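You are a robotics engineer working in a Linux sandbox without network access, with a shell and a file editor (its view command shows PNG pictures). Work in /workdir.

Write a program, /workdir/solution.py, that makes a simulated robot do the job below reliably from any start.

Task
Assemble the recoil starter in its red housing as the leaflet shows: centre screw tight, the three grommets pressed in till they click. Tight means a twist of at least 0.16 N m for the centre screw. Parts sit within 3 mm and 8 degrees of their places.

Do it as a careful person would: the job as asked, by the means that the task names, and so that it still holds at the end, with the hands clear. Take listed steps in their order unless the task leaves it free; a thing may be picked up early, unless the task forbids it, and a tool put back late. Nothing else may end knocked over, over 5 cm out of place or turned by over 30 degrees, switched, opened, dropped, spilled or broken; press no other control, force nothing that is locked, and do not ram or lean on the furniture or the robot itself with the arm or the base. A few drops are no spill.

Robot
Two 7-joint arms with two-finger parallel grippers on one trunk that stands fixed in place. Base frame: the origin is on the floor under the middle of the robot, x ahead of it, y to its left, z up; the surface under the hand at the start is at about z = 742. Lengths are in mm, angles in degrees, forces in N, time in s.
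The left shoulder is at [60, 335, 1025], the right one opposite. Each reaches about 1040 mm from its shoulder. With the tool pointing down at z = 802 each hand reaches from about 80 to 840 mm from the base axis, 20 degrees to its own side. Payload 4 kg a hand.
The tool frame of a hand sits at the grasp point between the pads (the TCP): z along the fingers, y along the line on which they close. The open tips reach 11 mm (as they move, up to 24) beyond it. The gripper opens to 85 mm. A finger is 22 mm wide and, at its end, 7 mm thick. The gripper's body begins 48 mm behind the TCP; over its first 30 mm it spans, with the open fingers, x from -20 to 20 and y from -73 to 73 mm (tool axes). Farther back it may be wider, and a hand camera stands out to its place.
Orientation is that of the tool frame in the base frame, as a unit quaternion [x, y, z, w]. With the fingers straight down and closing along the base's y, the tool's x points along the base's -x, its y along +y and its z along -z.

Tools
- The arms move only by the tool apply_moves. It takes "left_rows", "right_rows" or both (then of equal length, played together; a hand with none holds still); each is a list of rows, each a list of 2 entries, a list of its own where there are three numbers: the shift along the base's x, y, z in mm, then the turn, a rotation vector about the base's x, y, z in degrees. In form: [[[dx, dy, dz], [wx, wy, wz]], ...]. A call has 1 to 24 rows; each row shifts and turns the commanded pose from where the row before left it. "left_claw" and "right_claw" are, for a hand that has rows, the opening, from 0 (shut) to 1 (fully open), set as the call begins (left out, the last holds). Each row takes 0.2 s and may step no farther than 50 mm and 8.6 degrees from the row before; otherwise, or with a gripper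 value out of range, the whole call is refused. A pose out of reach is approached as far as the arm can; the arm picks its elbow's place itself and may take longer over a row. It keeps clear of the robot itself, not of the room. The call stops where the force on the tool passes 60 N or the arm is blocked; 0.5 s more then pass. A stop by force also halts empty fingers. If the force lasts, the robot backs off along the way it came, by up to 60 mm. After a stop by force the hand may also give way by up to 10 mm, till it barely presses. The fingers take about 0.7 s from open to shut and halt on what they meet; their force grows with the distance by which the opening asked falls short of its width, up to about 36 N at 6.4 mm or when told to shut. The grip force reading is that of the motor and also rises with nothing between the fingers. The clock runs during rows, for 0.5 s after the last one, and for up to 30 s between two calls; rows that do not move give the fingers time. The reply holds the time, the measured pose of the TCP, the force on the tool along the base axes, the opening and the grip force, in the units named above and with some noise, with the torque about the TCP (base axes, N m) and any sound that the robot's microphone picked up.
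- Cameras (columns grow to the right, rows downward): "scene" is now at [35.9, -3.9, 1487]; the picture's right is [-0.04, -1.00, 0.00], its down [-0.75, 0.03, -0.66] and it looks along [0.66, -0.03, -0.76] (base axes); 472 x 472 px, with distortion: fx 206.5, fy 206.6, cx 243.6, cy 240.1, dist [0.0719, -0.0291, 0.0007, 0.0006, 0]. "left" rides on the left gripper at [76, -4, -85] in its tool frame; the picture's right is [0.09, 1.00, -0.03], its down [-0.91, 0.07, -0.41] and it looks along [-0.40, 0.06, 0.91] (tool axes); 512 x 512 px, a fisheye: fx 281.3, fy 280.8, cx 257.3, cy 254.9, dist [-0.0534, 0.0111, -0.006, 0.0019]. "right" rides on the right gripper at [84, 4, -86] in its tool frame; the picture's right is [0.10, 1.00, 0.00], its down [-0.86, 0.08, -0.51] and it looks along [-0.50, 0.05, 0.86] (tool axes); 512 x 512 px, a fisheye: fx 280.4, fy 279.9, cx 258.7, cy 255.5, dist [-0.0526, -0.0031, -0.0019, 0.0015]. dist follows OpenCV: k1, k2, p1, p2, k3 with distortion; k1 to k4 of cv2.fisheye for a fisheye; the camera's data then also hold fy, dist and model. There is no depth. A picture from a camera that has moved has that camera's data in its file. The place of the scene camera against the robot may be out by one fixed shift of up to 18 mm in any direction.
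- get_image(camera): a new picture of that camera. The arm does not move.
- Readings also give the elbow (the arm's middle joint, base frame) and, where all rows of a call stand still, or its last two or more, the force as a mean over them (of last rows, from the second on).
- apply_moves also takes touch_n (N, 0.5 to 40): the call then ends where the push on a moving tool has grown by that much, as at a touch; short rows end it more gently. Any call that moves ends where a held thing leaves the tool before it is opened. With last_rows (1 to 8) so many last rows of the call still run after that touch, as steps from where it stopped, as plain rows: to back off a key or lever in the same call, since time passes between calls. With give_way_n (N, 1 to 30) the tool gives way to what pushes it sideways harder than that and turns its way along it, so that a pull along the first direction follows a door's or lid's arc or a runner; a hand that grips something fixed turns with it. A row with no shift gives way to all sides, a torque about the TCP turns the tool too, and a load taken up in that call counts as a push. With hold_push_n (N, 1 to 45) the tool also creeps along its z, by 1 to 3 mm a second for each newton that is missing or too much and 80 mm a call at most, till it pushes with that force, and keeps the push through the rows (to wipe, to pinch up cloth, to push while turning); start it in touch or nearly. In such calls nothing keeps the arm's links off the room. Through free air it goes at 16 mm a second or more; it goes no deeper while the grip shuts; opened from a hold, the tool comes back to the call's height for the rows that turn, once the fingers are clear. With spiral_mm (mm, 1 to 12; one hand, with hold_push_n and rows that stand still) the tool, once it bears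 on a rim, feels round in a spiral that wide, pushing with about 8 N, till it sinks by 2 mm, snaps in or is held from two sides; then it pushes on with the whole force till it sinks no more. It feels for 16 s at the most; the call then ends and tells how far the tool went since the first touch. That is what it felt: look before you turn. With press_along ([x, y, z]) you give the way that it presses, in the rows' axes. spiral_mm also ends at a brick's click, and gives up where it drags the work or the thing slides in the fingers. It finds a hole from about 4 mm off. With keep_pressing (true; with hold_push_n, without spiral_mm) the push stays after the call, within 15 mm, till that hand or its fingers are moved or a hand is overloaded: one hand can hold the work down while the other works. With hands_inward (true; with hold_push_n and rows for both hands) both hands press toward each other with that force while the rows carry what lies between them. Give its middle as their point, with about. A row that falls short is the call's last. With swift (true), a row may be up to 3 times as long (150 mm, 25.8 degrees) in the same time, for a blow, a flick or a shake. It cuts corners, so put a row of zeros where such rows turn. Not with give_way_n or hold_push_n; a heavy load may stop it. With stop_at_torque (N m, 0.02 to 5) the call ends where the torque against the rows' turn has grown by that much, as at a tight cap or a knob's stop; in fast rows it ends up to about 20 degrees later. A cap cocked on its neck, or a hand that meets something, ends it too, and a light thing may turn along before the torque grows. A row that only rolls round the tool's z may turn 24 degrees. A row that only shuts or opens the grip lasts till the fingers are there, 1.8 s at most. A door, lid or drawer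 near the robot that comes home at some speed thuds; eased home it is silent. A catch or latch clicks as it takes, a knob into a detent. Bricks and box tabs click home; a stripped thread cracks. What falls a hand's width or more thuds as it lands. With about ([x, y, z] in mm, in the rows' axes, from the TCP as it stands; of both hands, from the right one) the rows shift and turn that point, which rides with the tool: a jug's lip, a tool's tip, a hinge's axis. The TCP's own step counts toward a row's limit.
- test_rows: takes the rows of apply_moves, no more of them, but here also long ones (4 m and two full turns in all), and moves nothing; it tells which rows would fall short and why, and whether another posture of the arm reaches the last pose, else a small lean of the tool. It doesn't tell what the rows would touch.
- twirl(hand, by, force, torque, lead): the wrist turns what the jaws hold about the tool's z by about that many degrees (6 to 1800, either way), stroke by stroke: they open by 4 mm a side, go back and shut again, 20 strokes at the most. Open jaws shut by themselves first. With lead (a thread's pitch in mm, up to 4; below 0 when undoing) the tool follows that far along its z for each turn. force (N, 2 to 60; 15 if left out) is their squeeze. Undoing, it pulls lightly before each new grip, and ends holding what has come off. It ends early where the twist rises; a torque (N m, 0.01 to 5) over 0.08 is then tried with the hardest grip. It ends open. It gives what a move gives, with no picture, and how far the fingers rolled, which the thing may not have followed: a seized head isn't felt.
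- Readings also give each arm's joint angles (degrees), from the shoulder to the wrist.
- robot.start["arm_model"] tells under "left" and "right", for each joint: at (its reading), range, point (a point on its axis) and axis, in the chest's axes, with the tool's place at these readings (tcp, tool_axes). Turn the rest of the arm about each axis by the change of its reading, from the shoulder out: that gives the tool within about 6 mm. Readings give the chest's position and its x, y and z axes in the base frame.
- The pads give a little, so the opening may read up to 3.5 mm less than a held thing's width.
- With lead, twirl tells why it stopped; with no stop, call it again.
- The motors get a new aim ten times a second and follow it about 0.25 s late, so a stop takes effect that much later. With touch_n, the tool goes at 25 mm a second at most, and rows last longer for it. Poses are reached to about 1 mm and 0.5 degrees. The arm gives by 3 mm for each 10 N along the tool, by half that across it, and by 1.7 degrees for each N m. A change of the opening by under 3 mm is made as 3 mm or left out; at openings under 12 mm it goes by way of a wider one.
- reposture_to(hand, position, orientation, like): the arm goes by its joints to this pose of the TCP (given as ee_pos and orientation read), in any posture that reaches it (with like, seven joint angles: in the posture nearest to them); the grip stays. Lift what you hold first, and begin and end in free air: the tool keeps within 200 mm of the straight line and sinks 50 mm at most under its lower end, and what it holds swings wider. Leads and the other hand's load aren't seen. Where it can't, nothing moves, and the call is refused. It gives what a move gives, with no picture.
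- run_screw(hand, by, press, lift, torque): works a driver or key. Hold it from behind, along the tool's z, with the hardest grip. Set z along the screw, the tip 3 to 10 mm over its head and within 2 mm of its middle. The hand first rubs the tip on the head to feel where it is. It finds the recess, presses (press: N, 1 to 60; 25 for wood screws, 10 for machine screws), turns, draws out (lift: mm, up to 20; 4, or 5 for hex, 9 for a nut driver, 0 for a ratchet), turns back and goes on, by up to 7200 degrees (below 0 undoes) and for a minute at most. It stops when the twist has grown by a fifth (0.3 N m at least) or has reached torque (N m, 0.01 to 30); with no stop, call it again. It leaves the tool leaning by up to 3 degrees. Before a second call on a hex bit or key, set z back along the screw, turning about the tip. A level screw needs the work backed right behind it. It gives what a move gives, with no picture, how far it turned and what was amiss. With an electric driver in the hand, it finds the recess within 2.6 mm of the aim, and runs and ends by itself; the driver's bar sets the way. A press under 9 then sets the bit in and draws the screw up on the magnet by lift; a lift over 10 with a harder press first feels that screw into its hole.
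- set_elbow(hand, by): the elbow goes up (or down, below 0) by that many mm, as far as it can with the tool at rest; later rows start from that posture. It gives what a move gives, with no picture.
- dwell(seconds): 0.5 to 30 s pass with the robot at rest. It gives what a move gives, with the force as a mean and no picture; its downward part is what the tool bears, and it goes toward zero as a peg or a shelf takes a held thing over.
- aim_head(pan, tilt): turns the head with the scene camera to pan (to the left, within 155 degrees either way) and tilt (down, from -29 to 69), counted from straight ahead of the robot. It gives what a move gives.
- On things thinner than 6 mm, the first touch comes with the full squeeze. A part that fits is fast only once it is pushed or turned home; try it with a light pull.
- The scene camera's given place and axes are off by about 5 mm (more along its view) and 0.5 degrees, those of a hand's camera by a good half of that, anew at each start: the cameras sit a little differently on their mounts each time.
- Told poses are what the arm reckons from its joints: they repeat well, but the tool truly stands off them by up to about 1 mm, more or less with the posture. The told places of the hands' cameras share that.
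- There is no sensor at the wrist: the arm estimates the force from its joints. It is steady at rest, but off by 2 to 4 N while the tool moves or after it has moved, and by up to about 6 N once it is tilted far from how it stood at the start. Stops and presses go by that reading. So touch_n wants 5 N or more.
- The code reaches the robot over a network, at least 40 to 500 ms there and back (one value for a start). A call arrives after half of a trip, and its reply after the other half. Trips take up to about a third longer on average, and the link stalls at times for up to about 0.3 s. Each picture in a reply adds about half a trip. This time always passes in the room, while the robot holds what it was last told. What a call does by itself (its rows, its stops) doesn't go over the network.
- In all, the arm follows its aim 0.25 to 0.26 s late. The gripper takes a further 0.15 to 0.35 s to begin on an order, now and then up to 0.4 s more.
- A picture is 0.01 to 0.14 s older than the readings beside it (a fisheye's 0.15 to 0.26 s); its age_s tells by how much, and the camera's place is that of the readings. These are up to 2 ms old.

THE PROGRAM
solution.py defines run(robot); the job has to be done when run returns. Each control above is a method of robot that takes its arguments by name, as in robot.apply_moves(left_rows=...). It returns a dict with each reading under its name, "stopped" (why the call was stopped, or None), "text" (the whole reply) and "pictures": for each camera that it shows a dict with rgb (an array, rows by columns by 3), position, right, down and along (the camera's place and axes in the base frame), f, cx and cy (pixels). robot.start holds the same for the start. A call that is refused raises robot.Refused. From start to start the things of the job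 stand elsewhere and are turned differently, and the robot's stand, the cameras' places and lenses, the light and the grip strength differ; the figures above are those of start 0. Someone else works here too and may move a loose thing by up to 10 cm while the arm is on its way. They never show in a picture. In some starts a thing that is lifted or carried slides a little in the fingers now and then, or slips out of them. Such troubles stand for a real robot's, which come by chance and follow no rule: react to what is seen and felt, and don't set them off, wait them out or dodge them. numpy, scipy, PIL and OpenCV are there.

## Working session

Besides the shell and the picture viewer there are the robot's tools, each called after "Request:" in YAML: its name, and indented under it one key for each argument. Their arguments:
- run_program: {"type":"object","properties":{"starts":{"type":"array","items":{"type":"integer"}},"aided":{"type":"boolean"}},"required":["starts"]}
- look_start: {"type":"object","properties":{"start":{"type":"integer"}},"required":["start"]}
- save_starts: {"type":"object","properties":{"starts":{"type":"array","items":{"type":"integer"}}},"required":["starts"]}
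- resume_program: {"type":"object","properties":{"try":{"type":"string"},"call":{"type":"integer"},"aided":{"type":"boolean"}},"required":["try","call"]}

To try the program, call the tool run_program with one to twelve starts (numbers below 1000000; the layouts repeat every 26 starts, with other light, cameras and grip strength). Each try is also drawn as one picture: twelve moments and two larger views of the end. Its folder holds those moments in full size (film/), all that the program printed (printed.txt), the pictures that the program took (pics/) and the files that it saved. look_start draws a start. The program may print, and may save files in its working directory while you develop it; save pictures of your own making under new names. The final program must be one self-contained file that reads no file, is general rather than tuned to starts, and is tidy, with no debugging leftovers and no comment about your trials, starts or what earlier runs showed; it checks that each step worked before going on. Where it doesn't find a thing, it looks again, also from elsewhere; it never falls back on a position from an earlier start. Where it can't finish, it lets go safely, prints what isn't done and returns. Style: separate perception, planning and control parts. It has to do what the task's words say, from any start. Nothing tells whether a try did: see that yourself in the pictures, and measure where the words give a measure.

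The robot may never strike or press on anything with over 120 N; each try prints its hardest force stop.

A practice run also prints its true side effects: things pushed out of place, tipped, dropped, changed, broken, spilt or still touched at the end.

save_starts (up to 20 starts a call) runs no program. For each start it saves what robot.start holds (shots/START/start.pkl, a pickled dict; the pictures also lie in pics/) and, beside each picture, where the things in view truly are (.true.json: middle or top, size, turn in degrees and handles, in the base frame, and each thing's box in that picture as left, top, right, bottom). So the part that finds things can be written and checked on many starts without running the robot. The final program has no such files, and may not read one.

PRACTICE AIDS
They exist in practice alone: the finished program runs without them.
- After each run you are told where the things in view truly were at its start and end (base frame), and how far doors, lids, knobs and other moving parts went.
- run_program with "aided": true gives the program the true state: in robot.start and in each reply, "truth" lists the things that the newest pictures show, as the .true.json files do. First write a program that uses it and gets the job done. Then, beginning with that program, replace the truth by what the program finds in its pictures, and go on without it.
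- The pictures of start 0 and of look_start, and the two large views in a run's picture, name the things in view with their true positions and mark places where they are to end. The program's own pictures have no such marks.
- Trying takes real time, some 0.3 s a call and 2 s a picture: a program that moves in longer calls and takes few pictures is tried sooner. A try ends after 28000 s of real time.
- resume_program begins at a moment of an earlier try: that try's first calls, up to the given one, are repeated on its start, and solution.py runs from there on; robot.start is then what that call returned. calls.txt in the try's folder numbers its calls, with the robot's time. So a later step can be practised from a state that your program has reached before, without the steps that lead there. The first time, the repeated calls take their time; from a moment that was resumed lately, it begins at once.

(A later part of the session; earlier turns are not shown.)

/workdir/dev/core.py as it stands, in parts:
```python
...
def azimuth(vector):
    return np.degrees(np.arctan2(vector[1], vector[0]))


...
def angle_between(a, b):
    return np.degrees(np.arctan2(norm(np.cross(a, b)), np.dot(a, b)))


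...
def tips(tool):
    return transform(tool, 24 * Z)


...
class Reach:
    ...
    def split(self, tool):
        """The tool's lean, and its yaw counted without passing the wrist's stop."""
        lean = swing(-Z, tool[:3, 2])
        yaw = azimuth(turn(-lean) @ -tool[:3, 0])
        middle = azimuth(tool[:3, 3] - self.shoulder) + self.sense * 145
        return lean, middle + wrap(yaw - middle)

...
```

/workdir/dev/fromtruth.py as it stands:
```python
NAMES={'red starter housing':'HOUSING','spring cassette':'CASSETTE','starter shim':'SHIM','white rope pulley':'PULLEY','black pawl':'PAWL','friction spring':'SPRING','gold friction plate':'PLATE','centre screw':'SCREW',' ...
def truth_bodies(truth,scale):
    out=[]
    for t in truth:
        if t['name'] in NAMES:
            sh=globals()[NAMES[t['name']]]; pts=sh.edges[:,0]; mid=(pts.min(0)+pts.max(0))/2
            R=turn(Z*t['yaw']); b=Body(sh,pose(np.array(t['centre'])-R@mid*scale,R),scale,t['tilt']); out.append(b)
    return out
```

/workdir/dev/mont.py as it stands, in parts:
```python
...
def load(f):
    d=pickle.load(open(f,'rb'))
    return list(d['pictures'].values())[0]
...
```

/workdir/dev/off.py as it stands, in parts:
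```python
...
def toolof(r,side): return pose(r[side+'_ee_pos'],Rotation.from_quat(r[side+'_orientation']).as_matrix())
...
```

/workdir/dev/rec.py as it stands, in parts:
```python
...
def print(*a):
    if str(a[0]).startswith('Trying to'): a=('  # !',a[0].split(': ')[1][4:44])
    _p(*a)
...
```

```bash
cd /workdir && grep -n "screw\|^==" runs/036_start37/dbg.txt | cut -c1-150 | head -24; cat dev/scr.py; cat dev/off.py; ./py dev/scr.py 036_start37 0 700 | head -60
```

```text
1:== find the parts 0
14:  see  screw [ 683.5 -157.5  752.5] 3 0 0.66
16:== fit the spring cassette 22
29:== fit the shim 58
42:== fit the rope pulley 91
55:== fit the pawl 122
70:== fit the pawl 154
85:== fit the friction spring 186
98:== fit the friction plate 212
111:== fit the centre screw 241
112:  see  screw [ 684.8 -156.5  752.4] 0 0 0.01
113:Trying to fit the centre screw: the centre screw is no longer where it was.
114:== fit the centre screw 248
117:  see  screw [ 713.1 -145.3  767.7] 180 -180 0.68
118:  see  screw [ 713.7 -144.9  767.8] 178 180 0.73
122:  see  screw [ 712.  -146.1  768.4] 180 -180 0.7
123:  see  screw [ 713.1 -146.   767. ] 178 180 0.73
127:  see  screw [ 706.2 -136.5  768.3] 180 -180 0.67
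128:  see  screw [ 707.3 -137.5  768.2] 179 -180 0.5
136:  see  screw [514.7 134.8 758.4] 180 180 0.76
137:  see  screw [516.1 134.9 758. ] 178 180 0.52
145:  see  screw [500.6 143.6 758.6] 180 180 0.78
146:  see  screw [497.6 144.5 758.6] 179 180 0.33
147:Trying to fit the centre screw: the centre screw is no longer where it was.
# usage: scr.py RUN from to : screw, housing, pulley, pawls by truth, where they change
import sys
from off import *
log=pickle.load(open(f'/workdir/runs/{sys.argv[1]}/log.pkl','rb')); last=None
np.set_printoptions(precision=0)
for i in range(int(sys.argv[2]),min(len(log),int(sys.argv[3]))):
    n,kw,r=log[i]
    s=kw.get('camera') or kw.get('hand') or ('left' if 'left_rows' in kw else 'right')
    if s+'_ee_pos' not in r: continue
    T=toolof(r,s); g=lambda nm:[t for t in r.get('truth',[]) if nm in t['name']]
    if not g('red starter') : continue
    h=g('red starter')[0]
    st=(h['yaw'],[(t['centre'][2],round(wrap(t['yaw']-h['yaw'])),t['tilt']) for t in g('centre screw')],[round(wrap(t['yaw']-h['yaw'],180)) for t in g('rope pul')+g('pawl')])
    if st!=last: print(i,s[0],round(azimuth(-T[:3,0])),round(T[2,3],1),r[s+'_width'],np.array(r[s+'_contact_force']),*st,[l for l in r['text'].split('\n') if 'heard' in l] or '')
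    last=st
import pickle,sys,time,cv2,numpy as np
sys.path.insert(0,'/workdir/dev')
from core import *
np.set_printoptions(precision=2,suppress=True,linewidth=200)
def toolof(r,side): return pose(r[side+'_ee_pos'],Rotation.from_quat(r[side+'_orientation']).as_matrix())
def mkview(p,last,side,corr=np.eye(4)):
    if 'rgb' not in p: p['rgb']=cv2.imdecode(p['png'],1)
    axes=np.array([p['right'],p['down'],p['along']],float).T
    told=pose(p['position'],Rotation.from_matrix(axes).as_matrix()); tool=toolof(last,side)
    v=View(p,tool@corr@inv(tool)@told,tool,last[side+'_width']); v.side=side
    return v
def pkview(f,corr=np.eye(4)):
    d=pickle.load(open(f,'rb')); side,p=list(d['pictures'].items())[0]
    if isinstance(corr,dict): corr=corr[side]
    v=mkview(p,d['last'],side,corr); v.truth=d.get('truth'); return v
COL=[(0,255,0),(255,0,255),(0,255,255),(255,255,0),(0,128,255),(255,128,0)]
def draw(v,bodies,sc=2,others=(),crop=None,label=None,size=None):
    """crop: (centre point, half px)"""
    im=v.rgb; o=np.zeros(2)
    if crop is not None:
        c=np.round(v.project(np.asarray(crop[0],float))).astype(int); h=crop[1]
        big=np.pad(im,((600,600),(600,600),(0,0))); c=np.clip(c,-100,600)
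        im=big[c[1]-h+600:c[1]+h+600,c[0]-h+600:c[0]+h+600]; o=c-h
        if size: sc=size/(2*h)
    im=cv2.resize(im,None,fx=sc,fy=sc,interpolation=cv2.INTER_CUBIC)
    for i,b in enumerate(bodies):
        _,px,n=v.outline(b,[x for x in others if x is not b])
        for p in px:
            q=((p-o+.5)*sc-.5); cv2.circle(im,(int(round(q[0])),int(round(q[1]))),1 if sc>1.9 else 0,COL[i%6],-1)
    im=np.ascontiguousarray(im[::-1,::-1])
    if label: cv2.putText(im,label,(4,14),0,.45,(0,0,0),3); cv2.putText(im,label,(4,14),0,.45,(255,255,0),1)
    return im
def save(name,ims,cols):
    ims=list(ims); cols=min(cols,len(ims))
    while len(ims)%cols: ims.append(ims[0]*0)
    cv2.imwrite(name,np.vstack([np.hstack(ims[i:i+cols]) for i in range(0,len(ims),cols)])[:,:,::-1])
exec(open('/workdir/dev/fromtruth.py').read())
def runviews(run,calib=True):
    log=pickle.load(open(f'/workdir/runs/{run}/log.pkl','rb')); last=log[0][2]; raw=[]
    for i,(n,kw,r) in enumerate(log):
        if 'left_ee_pos' in r: last=r
        if n=='get_image' and kw['camera']!='scene': raw.append((i,r['pictures'][kw['camera']],last,kw['camera'],r.get('truth')))
    corr={}
    for s in ('left','right'):
        vs=[mkview(*x[1:4]) for x in raw if x[3]==s][:3]
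        corr[s]=inv(pad_error(vs)) if vs and calib else np.eye(4)
    V={}
    for i,p,l,s,t in raw:
        V[i]=mkview(p,l,s,corr[s]); V[i].truth=t; V[i].last=l
    return V,log
def plane(v,body,origin,u,w,half,res):
    g=np.arange(-half,half+1e-6,res); A,Bb=np.meshgrid(g,-g)
    P=body.point(np.array(origin)+A[...,None]*np.array(u)+Bb[...,None]*np.array(w))
    im=cv2.remap(v.rgb,v.project(P).astype(np.float32),None,cv2.INTER_CUBIC)
    for a in np.arange(-(half//5)*5,half+.1,5):
        for b in np.arange(-(half//5)*5,half+.1,5): cv2.circle(im,(int(round((a+half)/res)),int(round((b+half)/res))),1+(a==0==b),(0,255,255),-1)
    return im
def survey_scene(run):
    import core,re
    V,log=runviews(run); txt=open(f'/workdir/runs/{run}/dbg.txt').read()
    marks=[(m[0],int(m[1])) for m in re.findall(r'== (.*) (\d+)',txt)]
    k0=max([k for n,k in marks if 'find the' in n],default=0); vs=[V[i] for i in V if i>k0][:9]
    p=getattr(core,'print',print); core.print=lambda *a:None
    sc=Scene(); sc.find_housing(vs[:6]); sc.find_tray(vs[3:6])
    for s in (PULLEY,CASSETTE,PLATE): sc.find_laid_out(vs[:3],s,sc.housing.position+180*Y,330)
    for s in (*[GROMMET]*3,PAWL,PAWL,SHIM,SPRING,SCREW): sc.find_laid_out(vs[6:],s,sc.tray.position,130)
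    sc.record,sc.surveyed=vs,list(sc.loose); core.print=p
    return sc,V,log,marks
def cleanviews(run,widths={}):
    import json,glob
    st=pickle.load(open(f'/workdir/shots/{run.split("start")[1]}/start.pkl','rb')); V={}; M={}
    cam=lambda p:pose(p['position'],Rotation.from_matrix(np.array([p['right'],p['down'],p['along']],float).T).as_matrix())
    for s in('left','right'):
        M=inv(toolof(st,s))@cam(st['pictures'][s]); vs=[]
        for f in sorted(glob.glob(f'/workdir/runs/{run}/pics/*_{s}.json'),key=lambda f:int(f.split('/')[-1].split('_')[0]))[1:]:
            i=int(f.split('/')[-1].split('_')[0]); p=json.load(open(f)); p['rgb']=cv2.imread(f[:-4]+'png')[:,:,::-1].copy()
            v=View(p,cam(p),cam(p)@inv(M),widths.get(i,(55,70,85)[min(len(vs),2)])); v.side=s; vs.append(v); V[i]=v
        c=inv(pad_error(vs[:3]))
        for v in vs: v.camera=v.tool@c@inv(v.tool)@v.camera
    return dict(sorted(V.items())),st
def scene_from(vs):
    import core
    p=getattr(core,'print',print); core.print=lambda *a:None
    sc=Scene(); sc.find_housing(vs[:6]); sc.find_tray(vs[3:6])
    for s in (PULLEY,CASSETTE,PLATE): sc.find_laid_out(vs[:3],s,sc.housing.position+180*Y,330)
    for s in (*[GROMMET]*3,PAWL,PAWL,SHIM,SPRING,SCREW): sc.find_laid_out(vs[6:9],s,sc.tray.position,130)
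    sc.record,sc.surveyed=vs[:9],list(sc.loose); core.print=p
    return sc
0 r 0 1009.8 85.2 [0. 0. 0.] -87.0 [(761.0, -5, 0)] [-39, -77, 84] 
54 l 3 771.0 67.6 [0. 0. 0.] -88.0 [(761.0, -4, 0)] [-38, -76, 85] 
107 l 52 849.0 56.4 [ 1.  0. -0.] -88.0 [(761.0, -4, 0)] [0, -76, 85] 
115 l 53 791.0 56.4 [-1.  2.  4.] -88.0 [(761.0, -4, 0)] [1, -76, 85] 
117 l 53 791.0 56.4 [-2.  2.  8.] -88.0 [(761.0, -4, 0)] [0, -76, 85] 
133 r 89 779.3 6.8 [-1. -0.  2.] -88.0 [(761.0, -4, 0)] [0, -76, 87] 
136 r -100 848.3 6.8 [-1. -0.  1.] -88.0 [(761.0, -4, 0)] [0, -76, 78] 
137 r 6 848.4 6.8 [-1. -0.  1.] -88.0 [(761.0, -4, 0)] [0, -76, 4] 
168 r 107 779.0 6.8 [-0.  1.  1.] -88.0 [(761.0, -4, 0)] [0, -75, 4] 
171 r -176 848.8 6.8 [-0.  0.  0.] -88.0 [(761.0, -4, 0)] [0, 2, 4] 
179 r -176 806.8 6.8 [-0.  0.  2.] -88.0 [(761.0, -4, 0)] [1, 2, 4] 
180 r -176 807.7 6.8 [-0.  0.  1.] -88.0 [(761.0, -4, 0)] [1, 2, 5] 
182 r -176 807.8 12.0 [-0.  0.  1.] -88.0 [(761.0, -4, 0)] [1, 4, 5] 
189 r -30 803.8 56.4 [-1.  0.  2.] -88.0 [(761.0, 26, 180)] [1, 4, 5] 
245 r -40 808.4 51.2 [-1.  1.  2.] -88.0 [(761.0, 26, 180)] [1] 
247 r -40 808.6 58.4 [-1.  1.  2.] -88.0 [(761.0, 26, 180)] [1, 5] 
269 r -30 793.0 0.0 [-3. -0.  5.] -88.0 [(761.0, 26, 179)] [1, 5] 
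270 r -31 792.9 0.0 [-3. -0.  7.] -88.0 [(761.0, 26, 180)] [1, 5] 
271 r -31 793.3 0.0 [-1.  0.  8.] -88.0 [(762.0, 32, 138)] [1, 5] 
272 r -30 811.7 0.0 [-2. -0.  0.] -88.0 [(761.0, 21, 180)] [1, 5] 
298 r -31 793.1 0.0 [-1.  0.  2.] -88.0 [(761.0, 21, 179)] [1, 5] 
299 r -31 793.0 0.0 [-0.  0.  4.] -88.0 [(761.0, 21, 180)] [1, 5] 
319 r -20 809.7 40.4 [-0.  0.  0.] -88.0 [(761.0, 21, 180)] [1] 
334 r -21 806.1 4.8 [-0.  1. -0.] -88.0 [(782.0, 21, 180)] [1] 
335 r -29 783.3 4.8 [-2.  0.  2.] -88.0 [(768.0, -16, 106)] [1] 
336 r -29 770.7 4.8 [-2.  0.  3.] -88.0 [(756.0, -16, 106)] [1] 
360 l 20 774.7 4.8 [-0.  1.  1.] -88.0 [(751.0, -2, 180)] [1, 4, 5] 
362 l 20 794.2 4.8 [-0. -0. -1.] -88.0 [(770.0, -2, 180)] [1, 4, 5] 
363 l 0 784.1 4.4 [3. 0. 2.] -88.0 [(770.0, -8, 107)] [1, 4, 5] 
364 l 0 769.9 4.4 [ 2. -0.  1.] -88.0 [(756.0, -8, 107)] [1, 4, 5] 
365 l 0 771.2 4.4 [ 2. -1.  2.] -88.0 [(757.0, -8, 107)] [1, 4, 5] 
409 l 30 774.7 4.8 [ 0.  0. -1.] -88.0 [(751.0, 12, 180)] [1, 4, 5] 
411 l 30 794.5 4.8 [-0.  1. -1.] -88.0 [(771.0, 12, 180)] [1, 4, 5] 
412 l 0 784.1 4.8 [ 2. -2.  0.] -88.0 [(769.0, -7, 107)] [1, 4, 5] 
413 l 0 770.4 4.8 [ 2. -1.  2.] -88.0 [(756.0, -7, 107)] [1, 4, 5] 
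415 l 0 771.6 14.8 [ 2. -1.  2.] -88.0 [(751.0, 4, 180)] [1, 4, 5] 
419 l 0 858.8 84.8 [0. 0. 2.] -88.0 [(751.0, 4, 180)] [1, 4] 
423 l 0 849.2 84.8 [1. 1. 2.] -88.0 [(751.0, 4, 180)] [1] 
425 l 0 849.0 84.8 [0. 0. 1.] -88.0 [(751.0, 4, 180)] [1, 4] 
429 l 20 841.7 40.4 [-0. -1. -0.] -88.0 [(751.0, 4, 180)] [1] 
431 l 20 799.8 40.4 [-2.  0. -0.] -88.0 [(751.0, 4, 180)] [1, 4, 5] 
443 l 40 795.2 4.8 [ 0. -1. -1.] -88.0 [(771.0, 4, 180)] [1, 4, 5] 
444 l 0 783.8 4.8 [ 3. -0.  1.] -88.0 [(770.0, -12, 105)] [1, 4, 5] 
445 l 0 770.6 4.8 [2. 0. 2.] -88.0 [(757.0, -12, 105)] [1, 4, 5] 
472 l 30 774.8 4.8 [-1. -0.  1.] -88.0 [(751.0, -33, 180)] [1, 4, 5] 
474 l 30 794.3 4.8 [ 0.  0. -0.] -88.0 [(770.0, -33, 180)] [1, 4, 5] 
475 l 0 783.6 4.8 [ 1. -0.  3.] -88.0 [(768.0, -29, 106)] [1, 4, 5] 
476 l 0 771.2 4.8 [1. 0. 2.] -88.0 [(756.0, -29, 106)] [1, 4, 5] 
478 l 0 770.5 4.8 [2. 0. 2.] -88.0 [(755.0, -29, 106)] [1, 4, 5] 
479 l 0 770.5 14.8 [2. 0. 2.] -88.0 [(751.0, -47, 180)] [1, 4, 5] 
483 l 0 858.2 84.8 [ 2. -0.  3.] -88.0 [(751.0, -47, 180)] [1, 4] 
487 l 0 849.2 84.8 [ 1. -0.  2.] -88.0 [(751.0, -47, 180)] [1] 
489 l 0 849.4 84.8 [1. 1. 1.] -88.0 [(751.0, -47, 180)] [1, 4] 
493 l 20 842.0 39.6 [-0.  0.  0.] -88.0 [(751.0, -47, 180)] [1] 
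495 l 20 799.4 39.6 [1. 2. 1.] -88.0 [(751.0, -47, 180)] [1, 4, 5] 
507 l 20 794.0 4.8 [ 1. -1. -0.] -88.0 [(771.0, -47, 180)] [1, 4, 5] 
508 l 0 783.8 4.8 [ 2. -0.  2.] -88.0 [(770.0, -32, 106)] [1, 4, 5] 
509 l 0 770.8 4.8 [ 2. -0.  2.] -88.0 [(756.0, -32, 106)] [1, 4, 5] 
510 l 0 771.1 14.8 [ 2. -0.  2.] -88.0 [(751.0, -74, 180)] [1, 4, 5] 
514 l 0 857.6 85.2 [0. 2. 1.] -88.0 [(751.0, -74, 180)] [1, 4] 
```

```bash
cd /workdir && cat > dev/mv.py <<'E'
# usage: mv.py RUN name a b : the thing's true place where it changes
import sys
from off import *
log=pickle.load(open(f'/workdir/runs/{sys.argv[1]}/log.pkl','rb')); last=None
np.set_printoptions(precision=0)
for i in range(int(sys.argv[3]),min(len(log),int(sys.argv[4]))):
    n,kw,r=log[i]
    s=kw.get('camera') or kw.get('hand') or ('left' if 'left_rows' in kw else 'right')
    g=[t for t in r.get('truth',[]) if sys.argv[2] in t['name']]
    if not g: continue
    st=[(*np.round(t['centre']).astype(int).tolist(),t.get('yaw'),t.get('tilt')) for t in g]
    if st!=last:
        if s+'_ee_pos' in r:
            T=toolof(r,s); print(i,s[0],tips(T),round(azimuth(-T[:3,0])),round(angle_between(-Z,T[:3,2])),r[s+'_width'],np.array(r[s+'_contact_force']),*st,[l for l in r['text'].split('\n') if 'heard' in l] or '')
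        else: print(i,n,*st)
    last=st
E
./py dev/mv.py 036_start37 'centre screw' 0 300; grep -n "see  screw" runs/036_start37/dbg.txt | awk '{print $NF}' | tr '\n' ' '; sed -n 85,97p runs/036_start37/dbg.txt | cut -c1-150
```

```text
0 r [ 481. -253.  986.] 0 0 85.2 [0. 0. 0.] (683, -157, 761, -92.0, 0) 
189 r [ 667. -150.  780.] -30 0 56.4 [-1.  0.  2.] (713, -145, 761, -62.0, 180) 
269 r [ 713. -145.  769.] -30 0 0.0 [-3. -0.  5.] (713, -145, 761, -62.0, 179) 
270 r [ 713. -145.  769.] -31 0 0.0 [-3. -0.  7.] (713, -145, 761, -62.0, 180) 
271 r [ 715. -133.  769.] -31 0 0.0 [-1.  0.  8.] (714, -138, 762, -56.0, 138) 
272 r [ 713. -134.  788.] -30 0 0.0 [-2. -0.  0.] (712, -146, 761, -67.0, 180) 
298 r [ 713. -146.  769.] -31 0 0.0 [-1.  0.  2.] (712, -146, 761, -67.0, 179) 
299 r [ 713. -145.  769.] -31 0 0.0 [-0.  0.  4.] (712, -146, 761, -67.0, 180) 
0.66 0.01 0.68 0.73 0.7 0.73 0.67 0.5 0.76 0.52 0.78 0.33 0.75 0.55 0.77 0.51 0.79 0.48 0.76 0.48 0.78 0.59 0.77 0.59 0.76 0.56 0.8 0.53 0.79 0.76 0.55 0.8 0.54 0.75 0.3 0.82 0.29 0.78 0.5 0.81 0.48 0.81 0.51 0.79 0.3 0.81 0.3 0.78 0.46 0.75 0.59 0.81 0.33 0.81 0.53 0.79 0.32 0.71 0.31 == fit the friction spring 186
  see spring [ 667.7 -151.1  754.2] 1 0 0.7
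  grasp right 0.7 [ -0.  -0. -20.] [ -0.  -0. -68.] [-0.  0.  2.] 9 False
  down False [ 0.   0.4 -0.2]
  width -0.1
  in hand 0.44 0.49 [0.4 0.6 0.2] [ 0.4 -3.6  1.6]
  load [0.4 0.1 0.1] [-0.1  1.   0. ] 0.44 21.6
  in hand 0.53 0.59 [-0.1 -0.1  0.5] [ 0.2  1.3 -1.4]
  load [0.2 0.2 0.2] [-0.   2.3  0. ] 0.53 21.6
  housing [ 0.2  0.6 -0. ] 0.0 0.79
  insert [-0.1 -0.1  0.7] True [0.8 0.6 0.9] 8 call 207
  housing [ 0.  -0.1 -0.2] 0.1 0.77
  sits [ 0.5  1.1 -0.8] 0.9 0 0.71
```

```bash
cd /workdir && awk '/== tighten/{f=1} f' runs/036_start5/dbg.txt | cut -c1-150 | head -70; ./py dev/mv.py 036_start5 'driver' 0 900 | head -30
```

```text
== tighten the screw 521
  see driver [704.5  52.1 746.6] 86 75 0.73
  see driver [704.3  52.4 746.9] 86 75 0.63
  driver grip [-48.4   4.5   0. ] 74.0234333438573 5 1.022
  down False [-0.   0.6  0. ]
  width 0.7
  in hand 0.74 0.73 [ 0. -0. -0.] [ 0. -0.  0.]
  load [ 0.6 -0.7 -0.5] [ 0.1  0.3 -0.1] 0.74 33.9
  in hand 0.22 0.47 [-8.3  3.5  0.4] [ -0.  -11.1   0.9]
  load [-21.    5.5   8.6] [-0.4 -8.3  1.1] 0.47 31.6
  housing [-0.2 -0.2 -0.2] -0.2 0.81
  tip True [-0.4  0.6  1. ] 83 -47 call 551
  housing [ 0.4 -0.1 -0. ] 0.1 0.84
  drive [ 2.3  1.1 -0.1] [ 1.  2. 19.]
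  housing [ 0.1 -0.3 -0. ] -0.0 0.84
  drive [ 3.3  0.1 -0.1] [ 3.  1. 18.]
  housing [-0.  0. -0.] -0.0 0.83
  drive [ 4.1 -0.6 -0.1] [ 3.  0. 19.]
  housing [-0.  -0.4 -0. ] -0.1 0.83
  drive [ 3.6 -2.2  0.1] [ 5. -2. 18.]
  housing [-0.1  0.  -0. ] -0.0 0.85
  drive [ 1.9 -2.4 -0.1] [ 6. -2. 18.]
  housing [-0.2  0.  -0. ] -0.1 0.84
  drive [ 0.5 -2.2 -0. ] [ 4. -2. 18.]
  housing [-0.3 -0.1 -0. ] -0.1 0.86
  drive [ 0.4 -2.2 -0.2] [ 4. -2. 20.]
  housing [ 0.2  0.  -0. ] -0.0 0.83
  drive [ 0.  -1.7 -0.2] [ 5. -3. 18.]
  housing [-0.3  0.3 -0. ] -0.0 0.83
  drive [ 0.2 -2.4 -0.3] [ 4. -3. 21.]
  housing [-0.   0.1 -0. ] 0.0 0.84
  drive [-0.1 -1.8 -0.3] [ 3. -4. 21.]
  housing [-0.   0.1 -0. ] -0.0 0.84
  drive [-1.1 -1.8 -0.3] [ 3. -2. 18.]
  housing [-0.1 -0.1 -0. ] 0.0 0.84
  drive [-0.5 -1.5 -0.4] [ 3. -2. 21.]
  housing [ 0.1  0.2 -0. ] -0.0 0.81
  drive [-0.4 -0.1 -0.4] [ 2. -2. 20.]
  housing [-0.3 -0.5 -0. ] -0.1 0.84
  drive [-0.9  0.1 -0.1] [ 3. -2. 22.]
  housing [ 0.4  0.2 -0. ] 0.0 0.78
  drive [-0.4  1.  -0.4] [ 1. -1. 20.]
  housing [-0.1  0.2 -0. ] -0.1 0.76
  drive [ 0.5  0.6 -0.2] [ 1. -1. 22.]
  in hand 0.21 0.36 [-8.7 -4.6  0.3] [  0.  -12.9  -1.9]
  load [ 0.4 -1.   0. ] [ 0.2 -0.  -0.1] 0.21 30.8
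  housing [-0.2  0.3  0.1] 0.1 0.79
  tip True [-0.3 -0.  -0.1] 82 -48 call 601
  housing [ 0.4  0.4 -0. ] -0.0 0.8
  drive [ 0.8  1.2 -0.2] [ 2. -0. 17.]
  housing [-0.1 -0.4 -0. ] 0.0 0.85
  drive [ 0.3 -0.1 -0.1] [ 0. -0. 18.]
  housing [ 0.1  0.1 -0. ] -0.0 0.84
  drive [ 1.9  0.5 -0.5] [ 0. -1. 19.]
  housing [-0.   0.1 -0. ] -0.1 0.84
  drive [ 1.8 -0.3 -0.7] [ 2. -1. 20.]
  housing [-0.  -0.1 -0. ] -0.1 0.83
  drive [ 1.3  0.2 -0.9] [ 2. -1. 19.]
  housing [ 0.3 -0.3  0. ] -0.0 0.85
  drive [ 0.5 -0.8 -1.1] [ 2. -1. 20.]
  housing [-0.2  0.  -0. ] -0.0 0.85
  drive [ 1.2 -0.3 -1.2] [ 2. -2. 20.]
  housing [ 0.2 -0.1  0. ] -0.0 0.85
  drive [ 0.5  0.2 -1.5] [ 2. -0. 18.]
  housing [ 0.2  0.2 -0. ] 0.0 0.84
  drive [ 1.8 -0.8 -1.7] [ 2. -1. 20.]
  housing [-0.2  0.1 -0. ] 0.0 0.83
  drive [ 0.7 -0.  -1.7] [ 1.  0. 19.]
  housing [ 0.  -0.3  0. ] 0.0 0.85
  drive [ 1.2  0.1 -2.1] [ 2.  0. 18.]
3 l [600. 300. 890.] 0 0 55.4 [-1. -0.  2.] (726, 152, 758, -102.0, 0) 
539 l [737. 208. 753.] 69 49 33.9 [ 0. -2.  4.] (725, 152, 758, -101.0, 0) 
541 l [737. 207. 774.] 69 49 31.6 [ 0. -1.  0.] (725, 154, 763, -104.0, 1) 
542 l [617. 107. 981.] 27 30 31.6 [ 1.  1. -2.] (617, 95, 926, -119.0, 75) 
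543 l [589.  84. 976.] 13 38 31.6 [ 2. -2. -0.] (596, 87, 921, 167.0, 87) 
545 l [585.  88. 977.] 82 39 31.6 [ 3.  0. -1.] (584, 95, 921, -126.0, 88) 
547 l [587.  87. 957.] 83 30 31.6 [ 3. -2. -1.] (586, 87, 901, -100.0, 79) 
548 l [588.  87. 950.] 83 30 31.6 [ 2. -0.  0.] (587, 87, 895, -101.0, 79) 
549 l [587.  86. 956.] 83 30 31.6 [ 2. -0. -2.] (586, 86, 901, -101.0, 79) 
550 l [588.  86. 950.] 83 30 31.6 [ 2. -0. -0.] (587, 86, 894, -100.0, 79) 
551 l [587.  87. 947.] 83 30 31.6 [ 2. -1.  1.] (586, 86, 892, -100.0, 79) 
552 l [588.  87. 947.] 83 30 31.6 [1. 0. 5.] (586, 86, 892, -101.0, 79) 
553 l [587.  87. 947.] 83 30 31.6 [1. 0. 9.] (586, 86, 892, -100.0, 79) 
556 l [587.  87. 947.] 84 31 31.6 [ 1.  2. 18.] (586, 86, 892, -99.0, 79) 
557 l [588.  86. 947.] 76 31 31.6 [ 1.  2. 19.] (587, 86, 892, -106.0, 79) 
559 l [589.  85. 947.] 68 31 31.6 [ 3.  1. 18.] (588, 85, 892, -115.0, 79) 
561 l [589.  84. 947.] 60 31 31.6 [ 3.  0. 19.] (588, 84, 892, -121.0, 79) 
563 l [587.  83. 947.] 52 31 31.6 [ 5. -2. 18.] (587, 83, 892, -126.0, 79) 
565 l [586.  82. 947.] 44 32 31.6 [ 6. -2. 18.] (587, 82, 892, -131.0, 80) 
567 l [585.  83. 947.] 36 31 31.2 [ 4. -2. 18.] (587, 82, 892, -136.0, 80) 
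569 l [585.  82. 947.] 28 31 31.2 [ 4. -2. 20.] (586, 81, 892, -144.0, 80) 
570 get_image (586, 81, 892, -145.0, 80)
571 l [584.  82. 947.] 20 32 31.2 [ 5. -3. 18.] (586, 80, 892, -150.0, 80) 
573 l [584.  81. 947.] 12 32 31.2 [ 4. -3. 21.] (586, 80, 892, -157.0, 80) 
575 l [583.  81. 947.] 3 32 31.2 [ 3. -4. 21.] (585, 79, 892, -164.0, 80) 
577 l [583.  81. 947.] -5 32 31.2 [ 3. -2. 18.] (585, 79, 892, -170.0, 81) 
579 l [583.  81. 947.] -13 32 31.2 [ 3. -2. 21.] (585, 78, 892, -178.0, 81) 
581 l [583.  82. 947.] -21 32 31.2 [ 2. -2. 20.] (584, 78, 892, 177.0, 81) 
583 l [583.  82. 947.] -29 31 31.2 [ 3. -2. 22.] (584, 78, 892, 169.0, 81) 
584 get_image (584, 77, 892, 169.0, 81)
```

```bash
cd /workdir && awk '/== tighten/{f=1} f' runs/036_start5/dbg.txt | grep -v "^  housing\|^  drive " | cut -c1-150 | sed -n 12,60p; ./py dev/mv.py 036_start5 'driver' 584 1500 | awk 'NR%4==0' | head -40
```

```text
  in hand 0.21 0.36 [-8.7 -4.6  0.3] [  0.  -12.9  -1.9]
  load [ 0.4 -1.   0. ] [ 0.2 -0.  -0.1] 0.21 30.8
  tip True [-0.3 -0.  -0.1] 82 -48 call 601
  in hand 0.08 0.22 [-11.8   1.8   0.3] [ -0.1 -13.5   1.1]
  load [-0.6 -0.3  0.2] [ 0.3 -0.4 -0.2] 0.08 30.0
  tip True [ 0.4  2.1 -2.8] 83 -47 call 651
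Trying to tighten the screw: the screwdriver slipped out of the fingers.
== tighten the screw 687
  see driver [534.4  43.4 788.6] 99 -174 0.62
  shift driver [-120.   40.    0.] 117
Trying to tighten the screw: the screwdriver is out of reach.
== tighten the screw 696
  see driver [533.5  44.  791. ] 100 -178 0.55
  shift driver [-120.   40.    0.] 117
Trying to tighten the screw: the screwdriver is out of reach.
== tighten the screw 705
  see driver [533.9  44.3 788.2] 99 -179 0.63
  shift driver [-120.   40.    0.] 118
Trying to tighten the screw: the screwdriver is out of reach.
== tighten the screw 714
  see driver [534.3  42.9 786.1] 98 -177 0.62
  shift driver [-120.  -40.    0.] 123
Trying to tighten the screw: the screwdriver is out of reach.
== tighten the screw 723
  see driver [533.5  44.2 789.3] 99 -178 0.59
  shift driver [-120.   40.    0.] 117
Trying to tighten the screw: the screwdriver is out of reach.
== tighten the screw 732
  see driver [532.6  44.8 788.7] 99 -177 0.67
  shift driver [-120.   40.    0.] 118
Trying to tighten the screw: the screwdriver is out of reach.
== tighten the screw 741
  see driver [533.6  41.2 782.6] 97 -173 0.67
  shift driver [-120.  -40.    0.] 119
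  see driver [533.8  42.5 785.6] 98 -168 0.59
  driver grip [-29.   13.8   0. ] 3.5226961451142103 0 0.993
  down False [ 0.   0.  -0.3]
  width -2.3
  in hand 0.66 0.67 [ 0.  0. -0.] [-0.  0.  0.]
  load [-0.2  0.7 -0.3] [ 0.   0.2 -0. ] 0.66 30.0
  see driver [565.6 -81.1 762.3] 91 -57 0.54
  see driver [568.9 -79.3 769. ] 93 -90 0.68
  driver grip [-42.2 -35.4   0. ] 120.21174836770047 450 1.015
Trying to tighten the screw: the left arm does not get to its place.
== tighten the screw 785
  see driver [568.5 -80.9 766.8] 93 -59 0.68
  shift driver [-32.   0.   0.] 15
  see driver [570.3 -78.9 762.6] 92 -50 0.61
  driver grip [ -3.8 -12.1   0. ] 123.31092900327353 281 1.023
587 l [582.  81. 947.] -45 31 31.2 [ 1. -1. 22.] (582, 77, 892, 153.0, 82) 
593 l [587.  88. 971.] 83 30 30.8 [ 2. -2. -0.] (591, 93, 916, -70.0, 83) 
598 l [587.  87. 950.] 83 30 30.8 [ 2. -1.  0.] (591, 93, 895, -70.0, 83) 
602 l [586.  87. 946.] 83 30 30.8 [ 2. -0.  6.] (590, 92, 891, -69.0, 83) 
606 l [586.  86. 946.] 83 30 30.8 [ 1.  0. 18.] (590, 92, 891, -68.0, 84) 
612 get_image (592, 90, 891, -105.0, 85)
617 l [586.  81. 945.] 35 31 30.4 [ 2. -1. 20.] (593, 87, 891, -149.0, 86) 
625 l [585.  79. 944.] 3 32 30.4 [ 1.  0. 19.] (593, 83, 891, 147.0, 86) 
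633 l [582.  76. 943.] -30 32 30.0 [ 1. -0. 21.] (591, 79, 890, 109.0, 84) 
639 l [577.  80. 963.] -46 30 30.0 [ 0. -2. -2.] (586, 80, 910, 95.0, 83) 
645 l [588.  89. 955.] 83 29 30.0 [ 3. -1. -0.] (583, 96, 902, -133.0, 83) 
649 l [588.  91. 957.] 83 29 30.0 [ 3. -1. -1.] (583, 98, 904, -132.0, 83) 
655 l [588.  90. 943.] 83 30 30.0 [ 2. -0. 17.] (583, 97, 890, -132.0, 83) 
663 l [590.  85. 941.] 51 31 30.0 [ 2.  0. 18.] (587, 93, 890, -162.0, 80) 
671 l [587.  82. 941.] 19 31 29.6 [ 5. -2. 18.] (586, 88, 890, 176.0, 77) 
679 l [583.  81. 940.] -13 32 29.2 [ 4. -5. 19.] (583, 85, 889, 154.0, 75) 
686 l [579.  89. 925.] -37 30 8.2 [ 1. -2.  0.] (632, 45, 773, -174.0, 74) 
765 l [478.  57. 765.] 120 32 30.0 [ 1. -2.  3.] (513, 9, 773, -55.0, 74) 
804 l [481.  56. 750.] 122 13 29.6 [ 2. -2.  1.] (515, 8, 763, -54.0, 82) 
833 l [469.  46. 752.] 138 11 30.0 [1. 0. 0.] (515, 7, 763, -39.0, 80) 
```

```bash
cd /workdir && cat src/40_control.py; grep -n "DRIVER\|HANDLE" src/10_geometry.py src/20_vision.py
```

```text
# =============================================================================
# Control: the moves of one arm
# =============================================================================

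FULL_OPENING = 85.0
TOUCH = 6.0


class Trouble(Exception):
    """Something did not go as planned."""


class Dropped(Trouble):
    """The held part has left the fingers."""


class Lost(Trouble):
    """A thing was not found anywhere."""


class Arm:
    """One arm with its hand and camera.

    aim is the commanded pose, tool the measured one, and load the held part in the tool frame.
    """

    def __init__(self, robot, side):
        self.robot, self.side = robot, side
        self.reach = Reach(robot.start, side)
        self.sounds = []
        self.read(robot.start)
        self.aim = self.tool
        self.load = None
        self.idle_force = 0.0
        self.mounts = []
        self.correction = np.eye(4)

    @property
    def held(self):
        return self.load.carried(self.tool)

    @property
    def probe(self):
        """The hand's working point in the tool frame, with z pointing back up: the fingertips or the driver's tip."""
        return self.load.frame if self.load and self.load.shape is DRIVER else pose(24 * Z, DOWN)

    @property
    def point(self):
        return (self.tool @ self.probe)[:3, 3]

    @property
    def push(self):
        return self.force[2] - self.idle_force

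    @property
    def wrist_play(self):
        """How far the wrist's joints are from their stops."""
        ranges = np.array(self.robot.start["arm_model"][self.side]["range"])
        return (ranges[4:, 1] - abs(self.joints[4:])).min()

    def read(self, reply):
        self.reply = reply
        self.tool = pose(reply[self.side + "_ee_pos"],
                         Rotation.from_quat(reply[self.side + "_orientation"]).as_matrix())
        self.width = reply[self.side + "_width"]
        self.joints = np.array(reply[self.side + "_joint angles"])
        self.force = np.array(reply[self.side + "_contact_force"])
        self.sounds += [line for line in reply["text"].splitlines() if line.startswith("heard")]

    def heard(self, *words):
        return any(word in sound for sound in self.sounds for word in words)

    def play(self, frames, opening=None, **options):
        """Runs through these commanded poses, one a row.  Tells whether the move was stopped."""
        if opening is not None:
            options[self.side + "_claw"] = float(np.clip(opening / FULL_OPENING, 0, 1))
        while frames:
            chunk = [self.aim, *frames[:24]]
            rows = [[(b - a)[:3, 3].tolist(), turn_vector(b @ inv(a)).tolist()] for a, b in zip(chunk, chunk[1:])]
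            try:
                self.read(self.robot.apply_moves(**{self.side + "_rows": rows}, **options))
            except self.robot.Refused as refusal:
                raise Trouble(f"a move was refused ({refusal})") from refusal
            self.aim, frames = chunk[-1], frames[24:]
            reason = self.reply["stopped"]
            if reason:
                self.aim = self.tool
                if "left the tool" not in reason:
                    return True
                if self.load:
                    raise Dropped(f"the {self.load.shape.name} slipped out of the fingers")
                row = min(range(1, len(chunk)), key=lambda k: separation(chunk[k], self.tool))
                frames = self.reach.path(self.aim, chunk[row], 20) + chunk[row + 1:] + frames
        return False

    def move(self, *targets, step=40.0, rest=0, opening=None, **options):
        frames = [self.aim]
        for target in targets:
            frames += self.reach.path(frames[-1], target, step)
        return self.play(frames[1:] + frames[-1:] * rest, opening, **options)

    def wait(self, rows=3, opening=None):
        self.play([self.aim] * rows, opening)

    def travel(self, target, height, opening=None):
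        """Goes to the target, with the fingertips at least this high on the way."""
        way = [self.reach.leaned(frame) for frame in (raised(self.aim, height), raised(target, height), target)]
        if self.move(*way, step=20 if self.load else 40, rest=2, opening=opening):
            raise Trouble(f"the {self.side} arm was stopped on its way")

    def take_posture(self, joints):
        """Brings the arm, with its tool where it is, into a posture like this one."""
        if abs(self.joints - joints).max() > 50:
            try:
                self.read(self.robot.reposture_to(
                    hand=self.side, position=self.aim[:3, 3].tolist(), like=list(joints),
                    orientation=Rotation.from_matrix(self.aim[:3, :3]).as_quat().tolist()))
            except self.robot.Refused as refusal:
                print(f"The {self.side} arm stays in its posture ({refusal}).")
            self.aim = self.tool

    def settle(self, target, tolerance):
        """Comes down on the target again and again, allowing for the joints' friction, till it is met."""
        aim = target
        for slack in (1, 1, 1.2, 1.5, 2):
            self.move(shifted(aim, 6 * Z), step=15)
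            self.move(aim, step=2, rest=2)
            miss = self.point - (target @ self.probe)[:3, 3]
            if norm(miss) > 8:
                raise Trouble(f"the {self.side} arm does not get to its place")
            if norm(miss[:2]) < slack * tolerance:
                break
            aim = shifted(aim, -0.85 * miss)
        return miss

    def lower(self, height, step=2.0):
        """Lowers the tool till it is at this height.  Tells whether it touched something before."""
        self.idle_force = self.force[2]
        for _ in range(3):
            left = self.tool[2, 3] - height
            if abs(left) < 0.3:
                break
            if self.move(shifted(self.aim, -left * Z), step=step, rest=1, touch_n=TOUCH) or self.push > TOUCH:
                return True
        return False

    def bear(self, push, spot, spin=0.0):
        """Takes one step toward pressing on the spot with this force, turning clockwise about the working point."""
        shift = 0.5 * (spot - self.point)
        shift[2] = np.clip((self.push - push) / 2.8, -3, 3)
        spun = self.aim @ self.probe @ pose(rotation=turn(-spin * Z)) @ inv(self.probe)
        self.move(shifted(spun, shift), step=6 if spin else 1.5, rest=1)

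    def press(self, push):
        """Presses down with this force where the hand touches.  Gives that spot."""
        spot = self.point
        for _ in range(8):
            if self.push > push - 2.5 or self.point[2] < spot[2] - 6:
                break
            self.bear(push, spot)
        return spot

    def lift_off(self, distance):
        """Takes the push off and rises by the distance."""
        height = self.tool[2, 3] + distance
        self.rise(distance + max(self.push, 0) / 2, step=4, rest=1)
        if self.tool[2, 3] < height - 2:
            self.rise(height - self.tool[2, 3], rest=1)
        self.aim = self.tool

    def rise(self, distance, step=8.0, rest=0):
        self.move(self.reach.leaned(shifted(self.aim, distance * Z)), step=step, rest=rest)

    def release(self, opening):
        """Opens the fingers to this width, and wider if they still squeeze something."""
        self.load = None
        self.wait(5, max(opening, self.width + 3.2))
        if self.reply[self.side + "_grip_force"] > 4:
            self.wait(5, self.width + 5)

    def look(self):
        picture = self.robot.get_image(camera=self.side)["pictures"][self.side]
        axes = np.array([picture["right"], picture["down"], picture["along"]], float).T
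        told = pose(picture["position"], Rotation.from_matrix(axes).as_matrix())
        self.mounts.append(inv(self.tool) @ told)
        mount = np.median(self.mounts, 0)
        mount = pose(mount[:3, 3], Rotation.from_matrix(mount[:3, :3]).as_matrix())
        tool = told @ inv(mount)
        view = View(picture, tool @ self.correction @ mount, tool, self.width)
        view.held = [self.load.carried(tool)] if self.load else []
        return view

    def calibrate(self, views):
        """Corrects the camera's told place by where these views show the finger pads."""
        change = inv(pad_error(views))
        self.correction = change @ self.correction
        for view in views:
            view.camera = view.tool @ change @ inv(view.tool) @ view.camera


src/10_geometry.py:319:HANDLE = Shape("screwdriver", *RUBBER.solids, *TRIM.solids, pieces=(RUBBER, TRIM))
src/10_geometry.py:320:DRIVER = Shape("screwdriver", *HANDLE.solids, Spindle((0, 1), (3, 2.4), (12, 2.9), (100, 2.9)), pieces=(RUBBER, TRIM))
```

```bash
cd /workdir && cat src/20_vision.py | sed -n 95,310p; sed -n 310,322p src/10_geometry.py
```

```text
        grid = np.asarray(pixels, np.float32).reshape(len(pixels), -1, 2)
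        values = cv2.remap(self.smooth, grid, None, cv2.INTER_CUBIC, borderMode=cv2.BORDER_REPLICATE)
        return values.reshape(*np.shape(pixels)[:-1], 3)

    def nearest_edges(self, pixels, normals, reach):
        """For each sample, the offset along its normal to the likeliest edge, and a weight."""
        steps = np.arange(-reach - 1, reach + 1.01, 0.5)
        lines = pixels[:, None] + normals[:, None] * steps[:, None]
        along = (normals[:, ::-1] * (1, -1))[:, None]
        profile = sum(self.colours(lines + k * along) for k in (-1, 0, 1)) / 3
        slope = norm(profile[:, 2:] - profile[:, :-2], axis=2)
        before, middle, after = slope[:, :-2], slope[:, 1:-1], slope[:, 2:]
        steps = steps[2:-2]
        merit = ((middle >= before) & (middle > after)) * np.sqrt(middle) * np.exp(-(steps / reach) ** 2)
        pick = np.arange(len(pixels)), merit.argmax(1)
        fine = 0.25 * (before - after)[pick] / np.minimum((before - 2 * middle + after)[pick], -1e-6)
        weight = np.clip((middle[pick] - 3) / 10, 0, 1) * (merit[pick] > 0)
        return np.where(weight > 0, steps[pick[1]] + fine, 0), weight

    @cached_property
    def edge_directions(self):
        """A padded complex picture: twice the gradient's angle, with its strength up to 1."""
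        soft = cv2.GaussianBlur(np.log(self.rgb.astype(np.float32) + 25), (0, 0), 1.0)
        gradient = (cv2.Sobel(soft, -1, 1, 0) + 1j * cv2.Sobel(soft, -1, 0, 1)) / 8
        field = (gradient ** 2).sum(2) / ((abs(gradient) ** 2).sum(2) + 0.05 ** 2)
        return np.pad(field.astype(np.complex64), MARGIN)

    @cached_property
    def tones(self):
        soft = np.pad(self.smooth, ((MARGIN, MARGIN), (MARGIN, MARGIN), (0, 0)))
        red, green, blue = np.moveaxis(np.log(soft + 15), 2, 0)
        return np.stack([red - green, red - blue, soft.max(2)], 2)

    def tinted(self, body, reach=0, others=()):
        """The share of the body that shows its own colours, for each shift of up to reach pixels."""
        share = 1.0
        for piece in body.shape.pieces:
            if piece.name not in self.masks:
                self.masks[piece.name] = cv2.inRange(self.tones, *np.transpose(TONES[piece.name])) > 0
            points = body.point(piece.filling)
            pixels = self.project(points[self.sees(points, others)])
            share = share * windows(self.masks[piece.name], pixels, reach).sum(0) / max(len(pixels), 1)
        return share

    def match(self, body, reach, others=()):
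        """How well the body's outline and colour match, for each shift of up to reach pixels."""
        _, pixels, normals = self.outline(body, others)
        if len(pixels) < 12:
            return np.zeros((2 * reach + 1,) * 2)
        keep = np.linspace(0, len(pixels) - 1, min(len(pixels), 200 if reach > 4 else 2000)).astype(int)
        weights = ((normals[keep] @ (1, -1j)) ** 2).astype(np.complex64)
        shown = np.sqrt(len(pixels) / len(body.outline(self.eye)[0]))
        agreement = np.tensordot(weights, windows(self.edge_directions, pixels[keep], reach), 1).real / len(keep)
        return agreement * shown * (0.2 + 0.8 * self.tinted(body, reach, others))


class Overhead(View):
    """A view redrawn as a plain camera would see it that looks straight down from the same eye.

    The edges of the known things are blanked out, and so are long lines along or across a given heading.
    """

    def __init__(self, view, focal, known, heading=None):
        self.camera, self.masks, half = pose(view.eye, turn(Z * (heading or 0)) @ turn(180 * X)), {}, int(1.4 * focal)
        self.focal, self.centre = np.full(2, focal), np.full(2, half)
        pixels = np.stack(np.meshgrid(*[np.arange(2 * half)] * 2), -1)
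        soft = cv2.GaussianBlur(view.rgb, (0, 0), 0.35 * view.focal[0] / focal)
        self.rgb = cv2.remap(soft, view.project(self.on_plane(pixels, 0)).astype(np.float32), None, cv2.INTER_LINEAR)
        blank = np.zeros(self.edge_directions.shape, np.uint8)
        for body in (*known, *view.held):
            cv2.fillConvexPoly(blank, cv2.convexHull(np.round(self.project(body.cloud)).astype(np.int32) + MARGIN), 1)
        self.edge_directions[cv2.dilate(blank, None, iterations=2) > 0] = 0
        for sign, line in () if heading is None else ((1, (45, 1)), (-1, (1, 45))):
            strength = np.maximum(sign * self.edge_directions.real, 0)
            self.edge_directions -= sign * cv2.morphologyEx(strength, cv2.MORPH_OPEN, np.ones(line))

    def sees(self, points, others=()):
        return self.inside(self.project(points))

    def project(self, points):
        local = (points - self.eye) @ self.camera[:3, :3]
        return local[..., :2] / np.maximum(local[..., 2:], 1) * self.focal + self.centre

    def rays(self, flat):
        return np.concatenate([flat, np.ones_like(flat[..., :1])], -1)


def edge_hits(view, body, others):
    """How surely each visible sample of the body's outline lies on an edge, and the samples' normals."""
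    _, pixels, normals = view.outline(body, others)
    if len(pixels) < 8:
        return np.zeros(0), np.zeros((0, 2))
    offset, weight = view.nearest_edges(pixels, normals, 1.5)
    aligned = windows(view.edge_directions, pixels, 0).ravel() * (normals @ (1, -1j)) ** 2
    return weight * (abs(offset) < 1) * (abs(np.angle(aligned)) < 0.9), normals


def support(views, body, others=()):
    """The share of the body's visible outline that lies on edges, lessened if the colours are wrong."""
    total = count = shown = 0
    for view in views:
        hits, _ = edge_hits(view, body, others)
        if len(hits):
            total += min(1.0, 0.3 + np.mean(view.tinted(body, 0, others))) * hits.sum()
            count += len(hits)
            shown = max(shown, len(hits) / len(body.outline(view.eye)[0]))
    return total / max(count, 1) * min(1, shown / 0.35)


def evenness(views, body, others):
    """Near 1 if edges of all directions bear the body out, near 0 if it only lies along a seam or a shadow."""
    hits, normals = map(np.concatenate, zip(*(edge_hits(view, body, others) for view in views)))
    weights = (normals @ bearing(np.arange(0, 180, 10))[:, :2].T) ** 4
    return (hits @ weights / (weights.sum(0) + 1)).min() * len(hits) / (hits.sum() + 1)


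def fit(views, body, spread, axes=np.eye(3), reaches=(4, 3, 2, 1.5, 1.5), others=(), start=None):
    """Moves the body till its outline lies on the pictures' edges.

    spread tells how far the body may be off: along and about the three axes, and in
    percent of its scale.  A zero holds that freedom fixed.
    """
    spread = np.append(spread, np.zeros(7 - len(spread)))
    basis = np.eye(7)
    basis[:3, :3] = basis[3:6, 3:6] = axes
    basis = (basis * spread)[:, spread > 0]
    prior, body = body, start or body
    for reach in reaches:
        middle, slopes, offsets, weights = body.middle, [], [], []
        for view in views:
            points, pixels, normals = view.outline(body, others)
            if len(points) < 8:
                continue
            pull = np.stack([((view.project(points + 0.1 * e) - pixels) * normals).sum(1) * 10
                             for e in (X, Y, Z)], 1)
            lever = points - middle
            slopes.append(np.column_stack([pull, np.radians(np.cross(lever, pull)), (lever * pull).sum(1) / 100]))
            offset, weight = view.nearest_edges(pixels, normals, reach)
            offsets.append(offset)
            weights.append(weight)
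        if not slopes:
            return replace(body, support=0.0)
        slopes, offsets, weights = np.concatenate(slopes) @ basis, np.concatenate(offsets), np.concatenate(weights)
        drift = np.linalg.pinv(basis) @ np.r_[middle - prior.middle, turn_vector(body.frame @ inv(prior.frame)),
                                              100 * np.log(body.scale / prior.scale)]
        step = np.zeros(len(drift))
        for _ in range(5):
            trust = weights / (1 + ((offsets - slopes @ step) / (0.3 * reach)) ** 2)
            step = np.linalg.solve(slopes.T * trust @ slopes + np.eye(len(step)), slopes.T @ (trust * offsets) - drift)
        step = basis @ step
        growth, rotation = np.exp(step[6] / 100), turn(step[3:6])
        position = middle + step[:3] + growth * rotation @ (body.position - middle)
        body = Body(body.shape, pose(position, rotation @ body.frame[:3, :3]), body.scale * growth)
    return replace(body, support=support(views, body, others))


def slide(view, body, reach, others=()):
    """Slides the body, at its height, to the best match within reach pixels."""
    scores = view.match(body, reach, others)
    row, column = np.unravel_index(scores.argmax(), scores.shape)
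    middle = body.middle
    target = view.on_plane(view.project(middle) + (column - reach, row - reach), middle[2])
    return replace(body.moved(target - middle), support=scores.max()) if scores.any() else replace(body, support=0.0)


def distinct(bodies, distance, count):
    """The best supported bodies that lie apart from each other."""
    kept = []
    for body in sorted(bodies, key=lambda b: -b.support):
        if len(kept) < count and all(body.apart(other) > distance for other in kept):
            kept.append(body)
    return kept


def search(view, guesses, centre, radius, grain, known=(), heading=None):
    """Slides each guess over the disc round the centre, in steps of grain mm, and lists its best places."""
    reach, found = 26, []
    overhead = Overhead(view, (view.eye[2] - centre[2]) / grain, known, heading)
    count = int(np.ceil(radius / ((reach - 2) * grain)))
    steps = (np.arange(count) - (count - 1) / 2) * 2 * (reach - 2) * grain
    for x, y in product(steps, steps):
        spot = centre + (x, y, 0)
        if np.hypot(x, y) < radius + reach * grain and overhead.sees(spot):
            for guess in guesses:
                found.append(slide(overhead, guess.moved((spot - guess.middle) * (1, 1, 0)), reach))
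    return [body for body in found if norm((body.middle - centre)[:2]) < radius]


def triangulate(views, body, reach, spread, others=()):
    """Moves the body to where the lines of sight through its best match in each view meet."""
    stiffness, pull = np.diag(0.2 / np.square(spread[:3])), np.zeros(3)
    for view in views:
        pixels = int(np.clip(reach * view.focal[0] / norm(body.middle - view.eye), 3, MARGIN - 2))
        seen = slide(view, body, pixels, others)
        ray = unit(seen.middle - view.eye)
        across = (np.eye(3) - np.outer(ray, ray)) * min(1, max(seen.support, 0) / 0.4) ** 4
        stiffness, pull = stiffness + across, pull + across @ (seen.middle - body.middle)
    return body.moved(np.linalg.solve(stiffness, pull))


def pad_error(views):
    """The shift and turn, in the tool frame, by which the told camera sees its own pads displaced."""
    errors, weights = [], []
    for view in views:
        pads = Body(Pads(view.width), view.tool)
        ray = unit(pads.position - view.eye)
        starts = [slide(view, pads.moved(depth * ray), 22) for depth in np.arange(-10, 10.1, 1.0)]
        seen = fit([view], pads, (4, 4, 4, 0.3, 0.3, 0.3), start=max(starts, key=lambda b: b.support),
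                   reaches=(3, 2, 1.5, 1.5, 1.5))
        error = inv(view.tool) @ seen.frame
        errors.append(np.r_[error[:3, 3], turn_vector(error)])
        weights.append(seen.support ** 6 + 1e-9)
    error = np.average(errors, 0, weights)
    return pose(error[:3], turn(error[3:]))


             Prism([(-3.5, 3), (3.5, 3), (3.5, 18.1), (-3.5, 14.3)], 0, 7.5, bevel=0.3), period=360)
SPRING = Shape("friction spring", Tube(9.2, 10.7, 0, 8, bevel=0.4))
PLATE = Shape("friction plate", Tube(25.4, 27, 0, 9, bevel=0.3), Tube(5.6, 25.4, 0, 2))
SCREW = Shape("centre screw", Tube(0, 2.9, 0, 11.2, bevel=0.6), Tube(0, 8.5, 11.2, 12.1),
              Tube(2.9, 5, 12.1, 16, bevel=1.0))
GROMMET = Shape("grommet", Tube(2.1, 3.75, 0, 8, bevel=0.6), Tube(2.1, 6.5, 8, 16, bevel=0.8))
RUBBER = Shape("rubber", Spindle((125, 12.6), (133, 14), (143, 15.6), (153, 16.1), (185, 16.1)))
TRIM = Shape("trim", Spindle((100, 8), (101.5, 11), (105, 13), (111, 13.2), (118, 12.4), (125, 12.2)),
             Spindle((185, 16.5), (191, 16.3), (196, 13.5), (200, 7)))
HANDLE = Shape("screwdriver", *RUBBER.solids, *TRIM.solids, pieces=(RUBBER, TRIM))
DRIVER = Shape("screwdriver", *HANDLE.solids, Spindle((0, 1), (3, 2.4), (12, 2.9), (100, 2.9)), pieces=(RUBBER, TRIM))
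TRAY = Shape("tray", box((-59, 59), (-109, 109), (0, 10)), box((-53, 53), (-80.5, -58.5), (10, 19)),
             box((24, 46), (69, 91), (10, 26)), box((-49, -10), (2.4, 8.2), (10, 18)), period=360)
```

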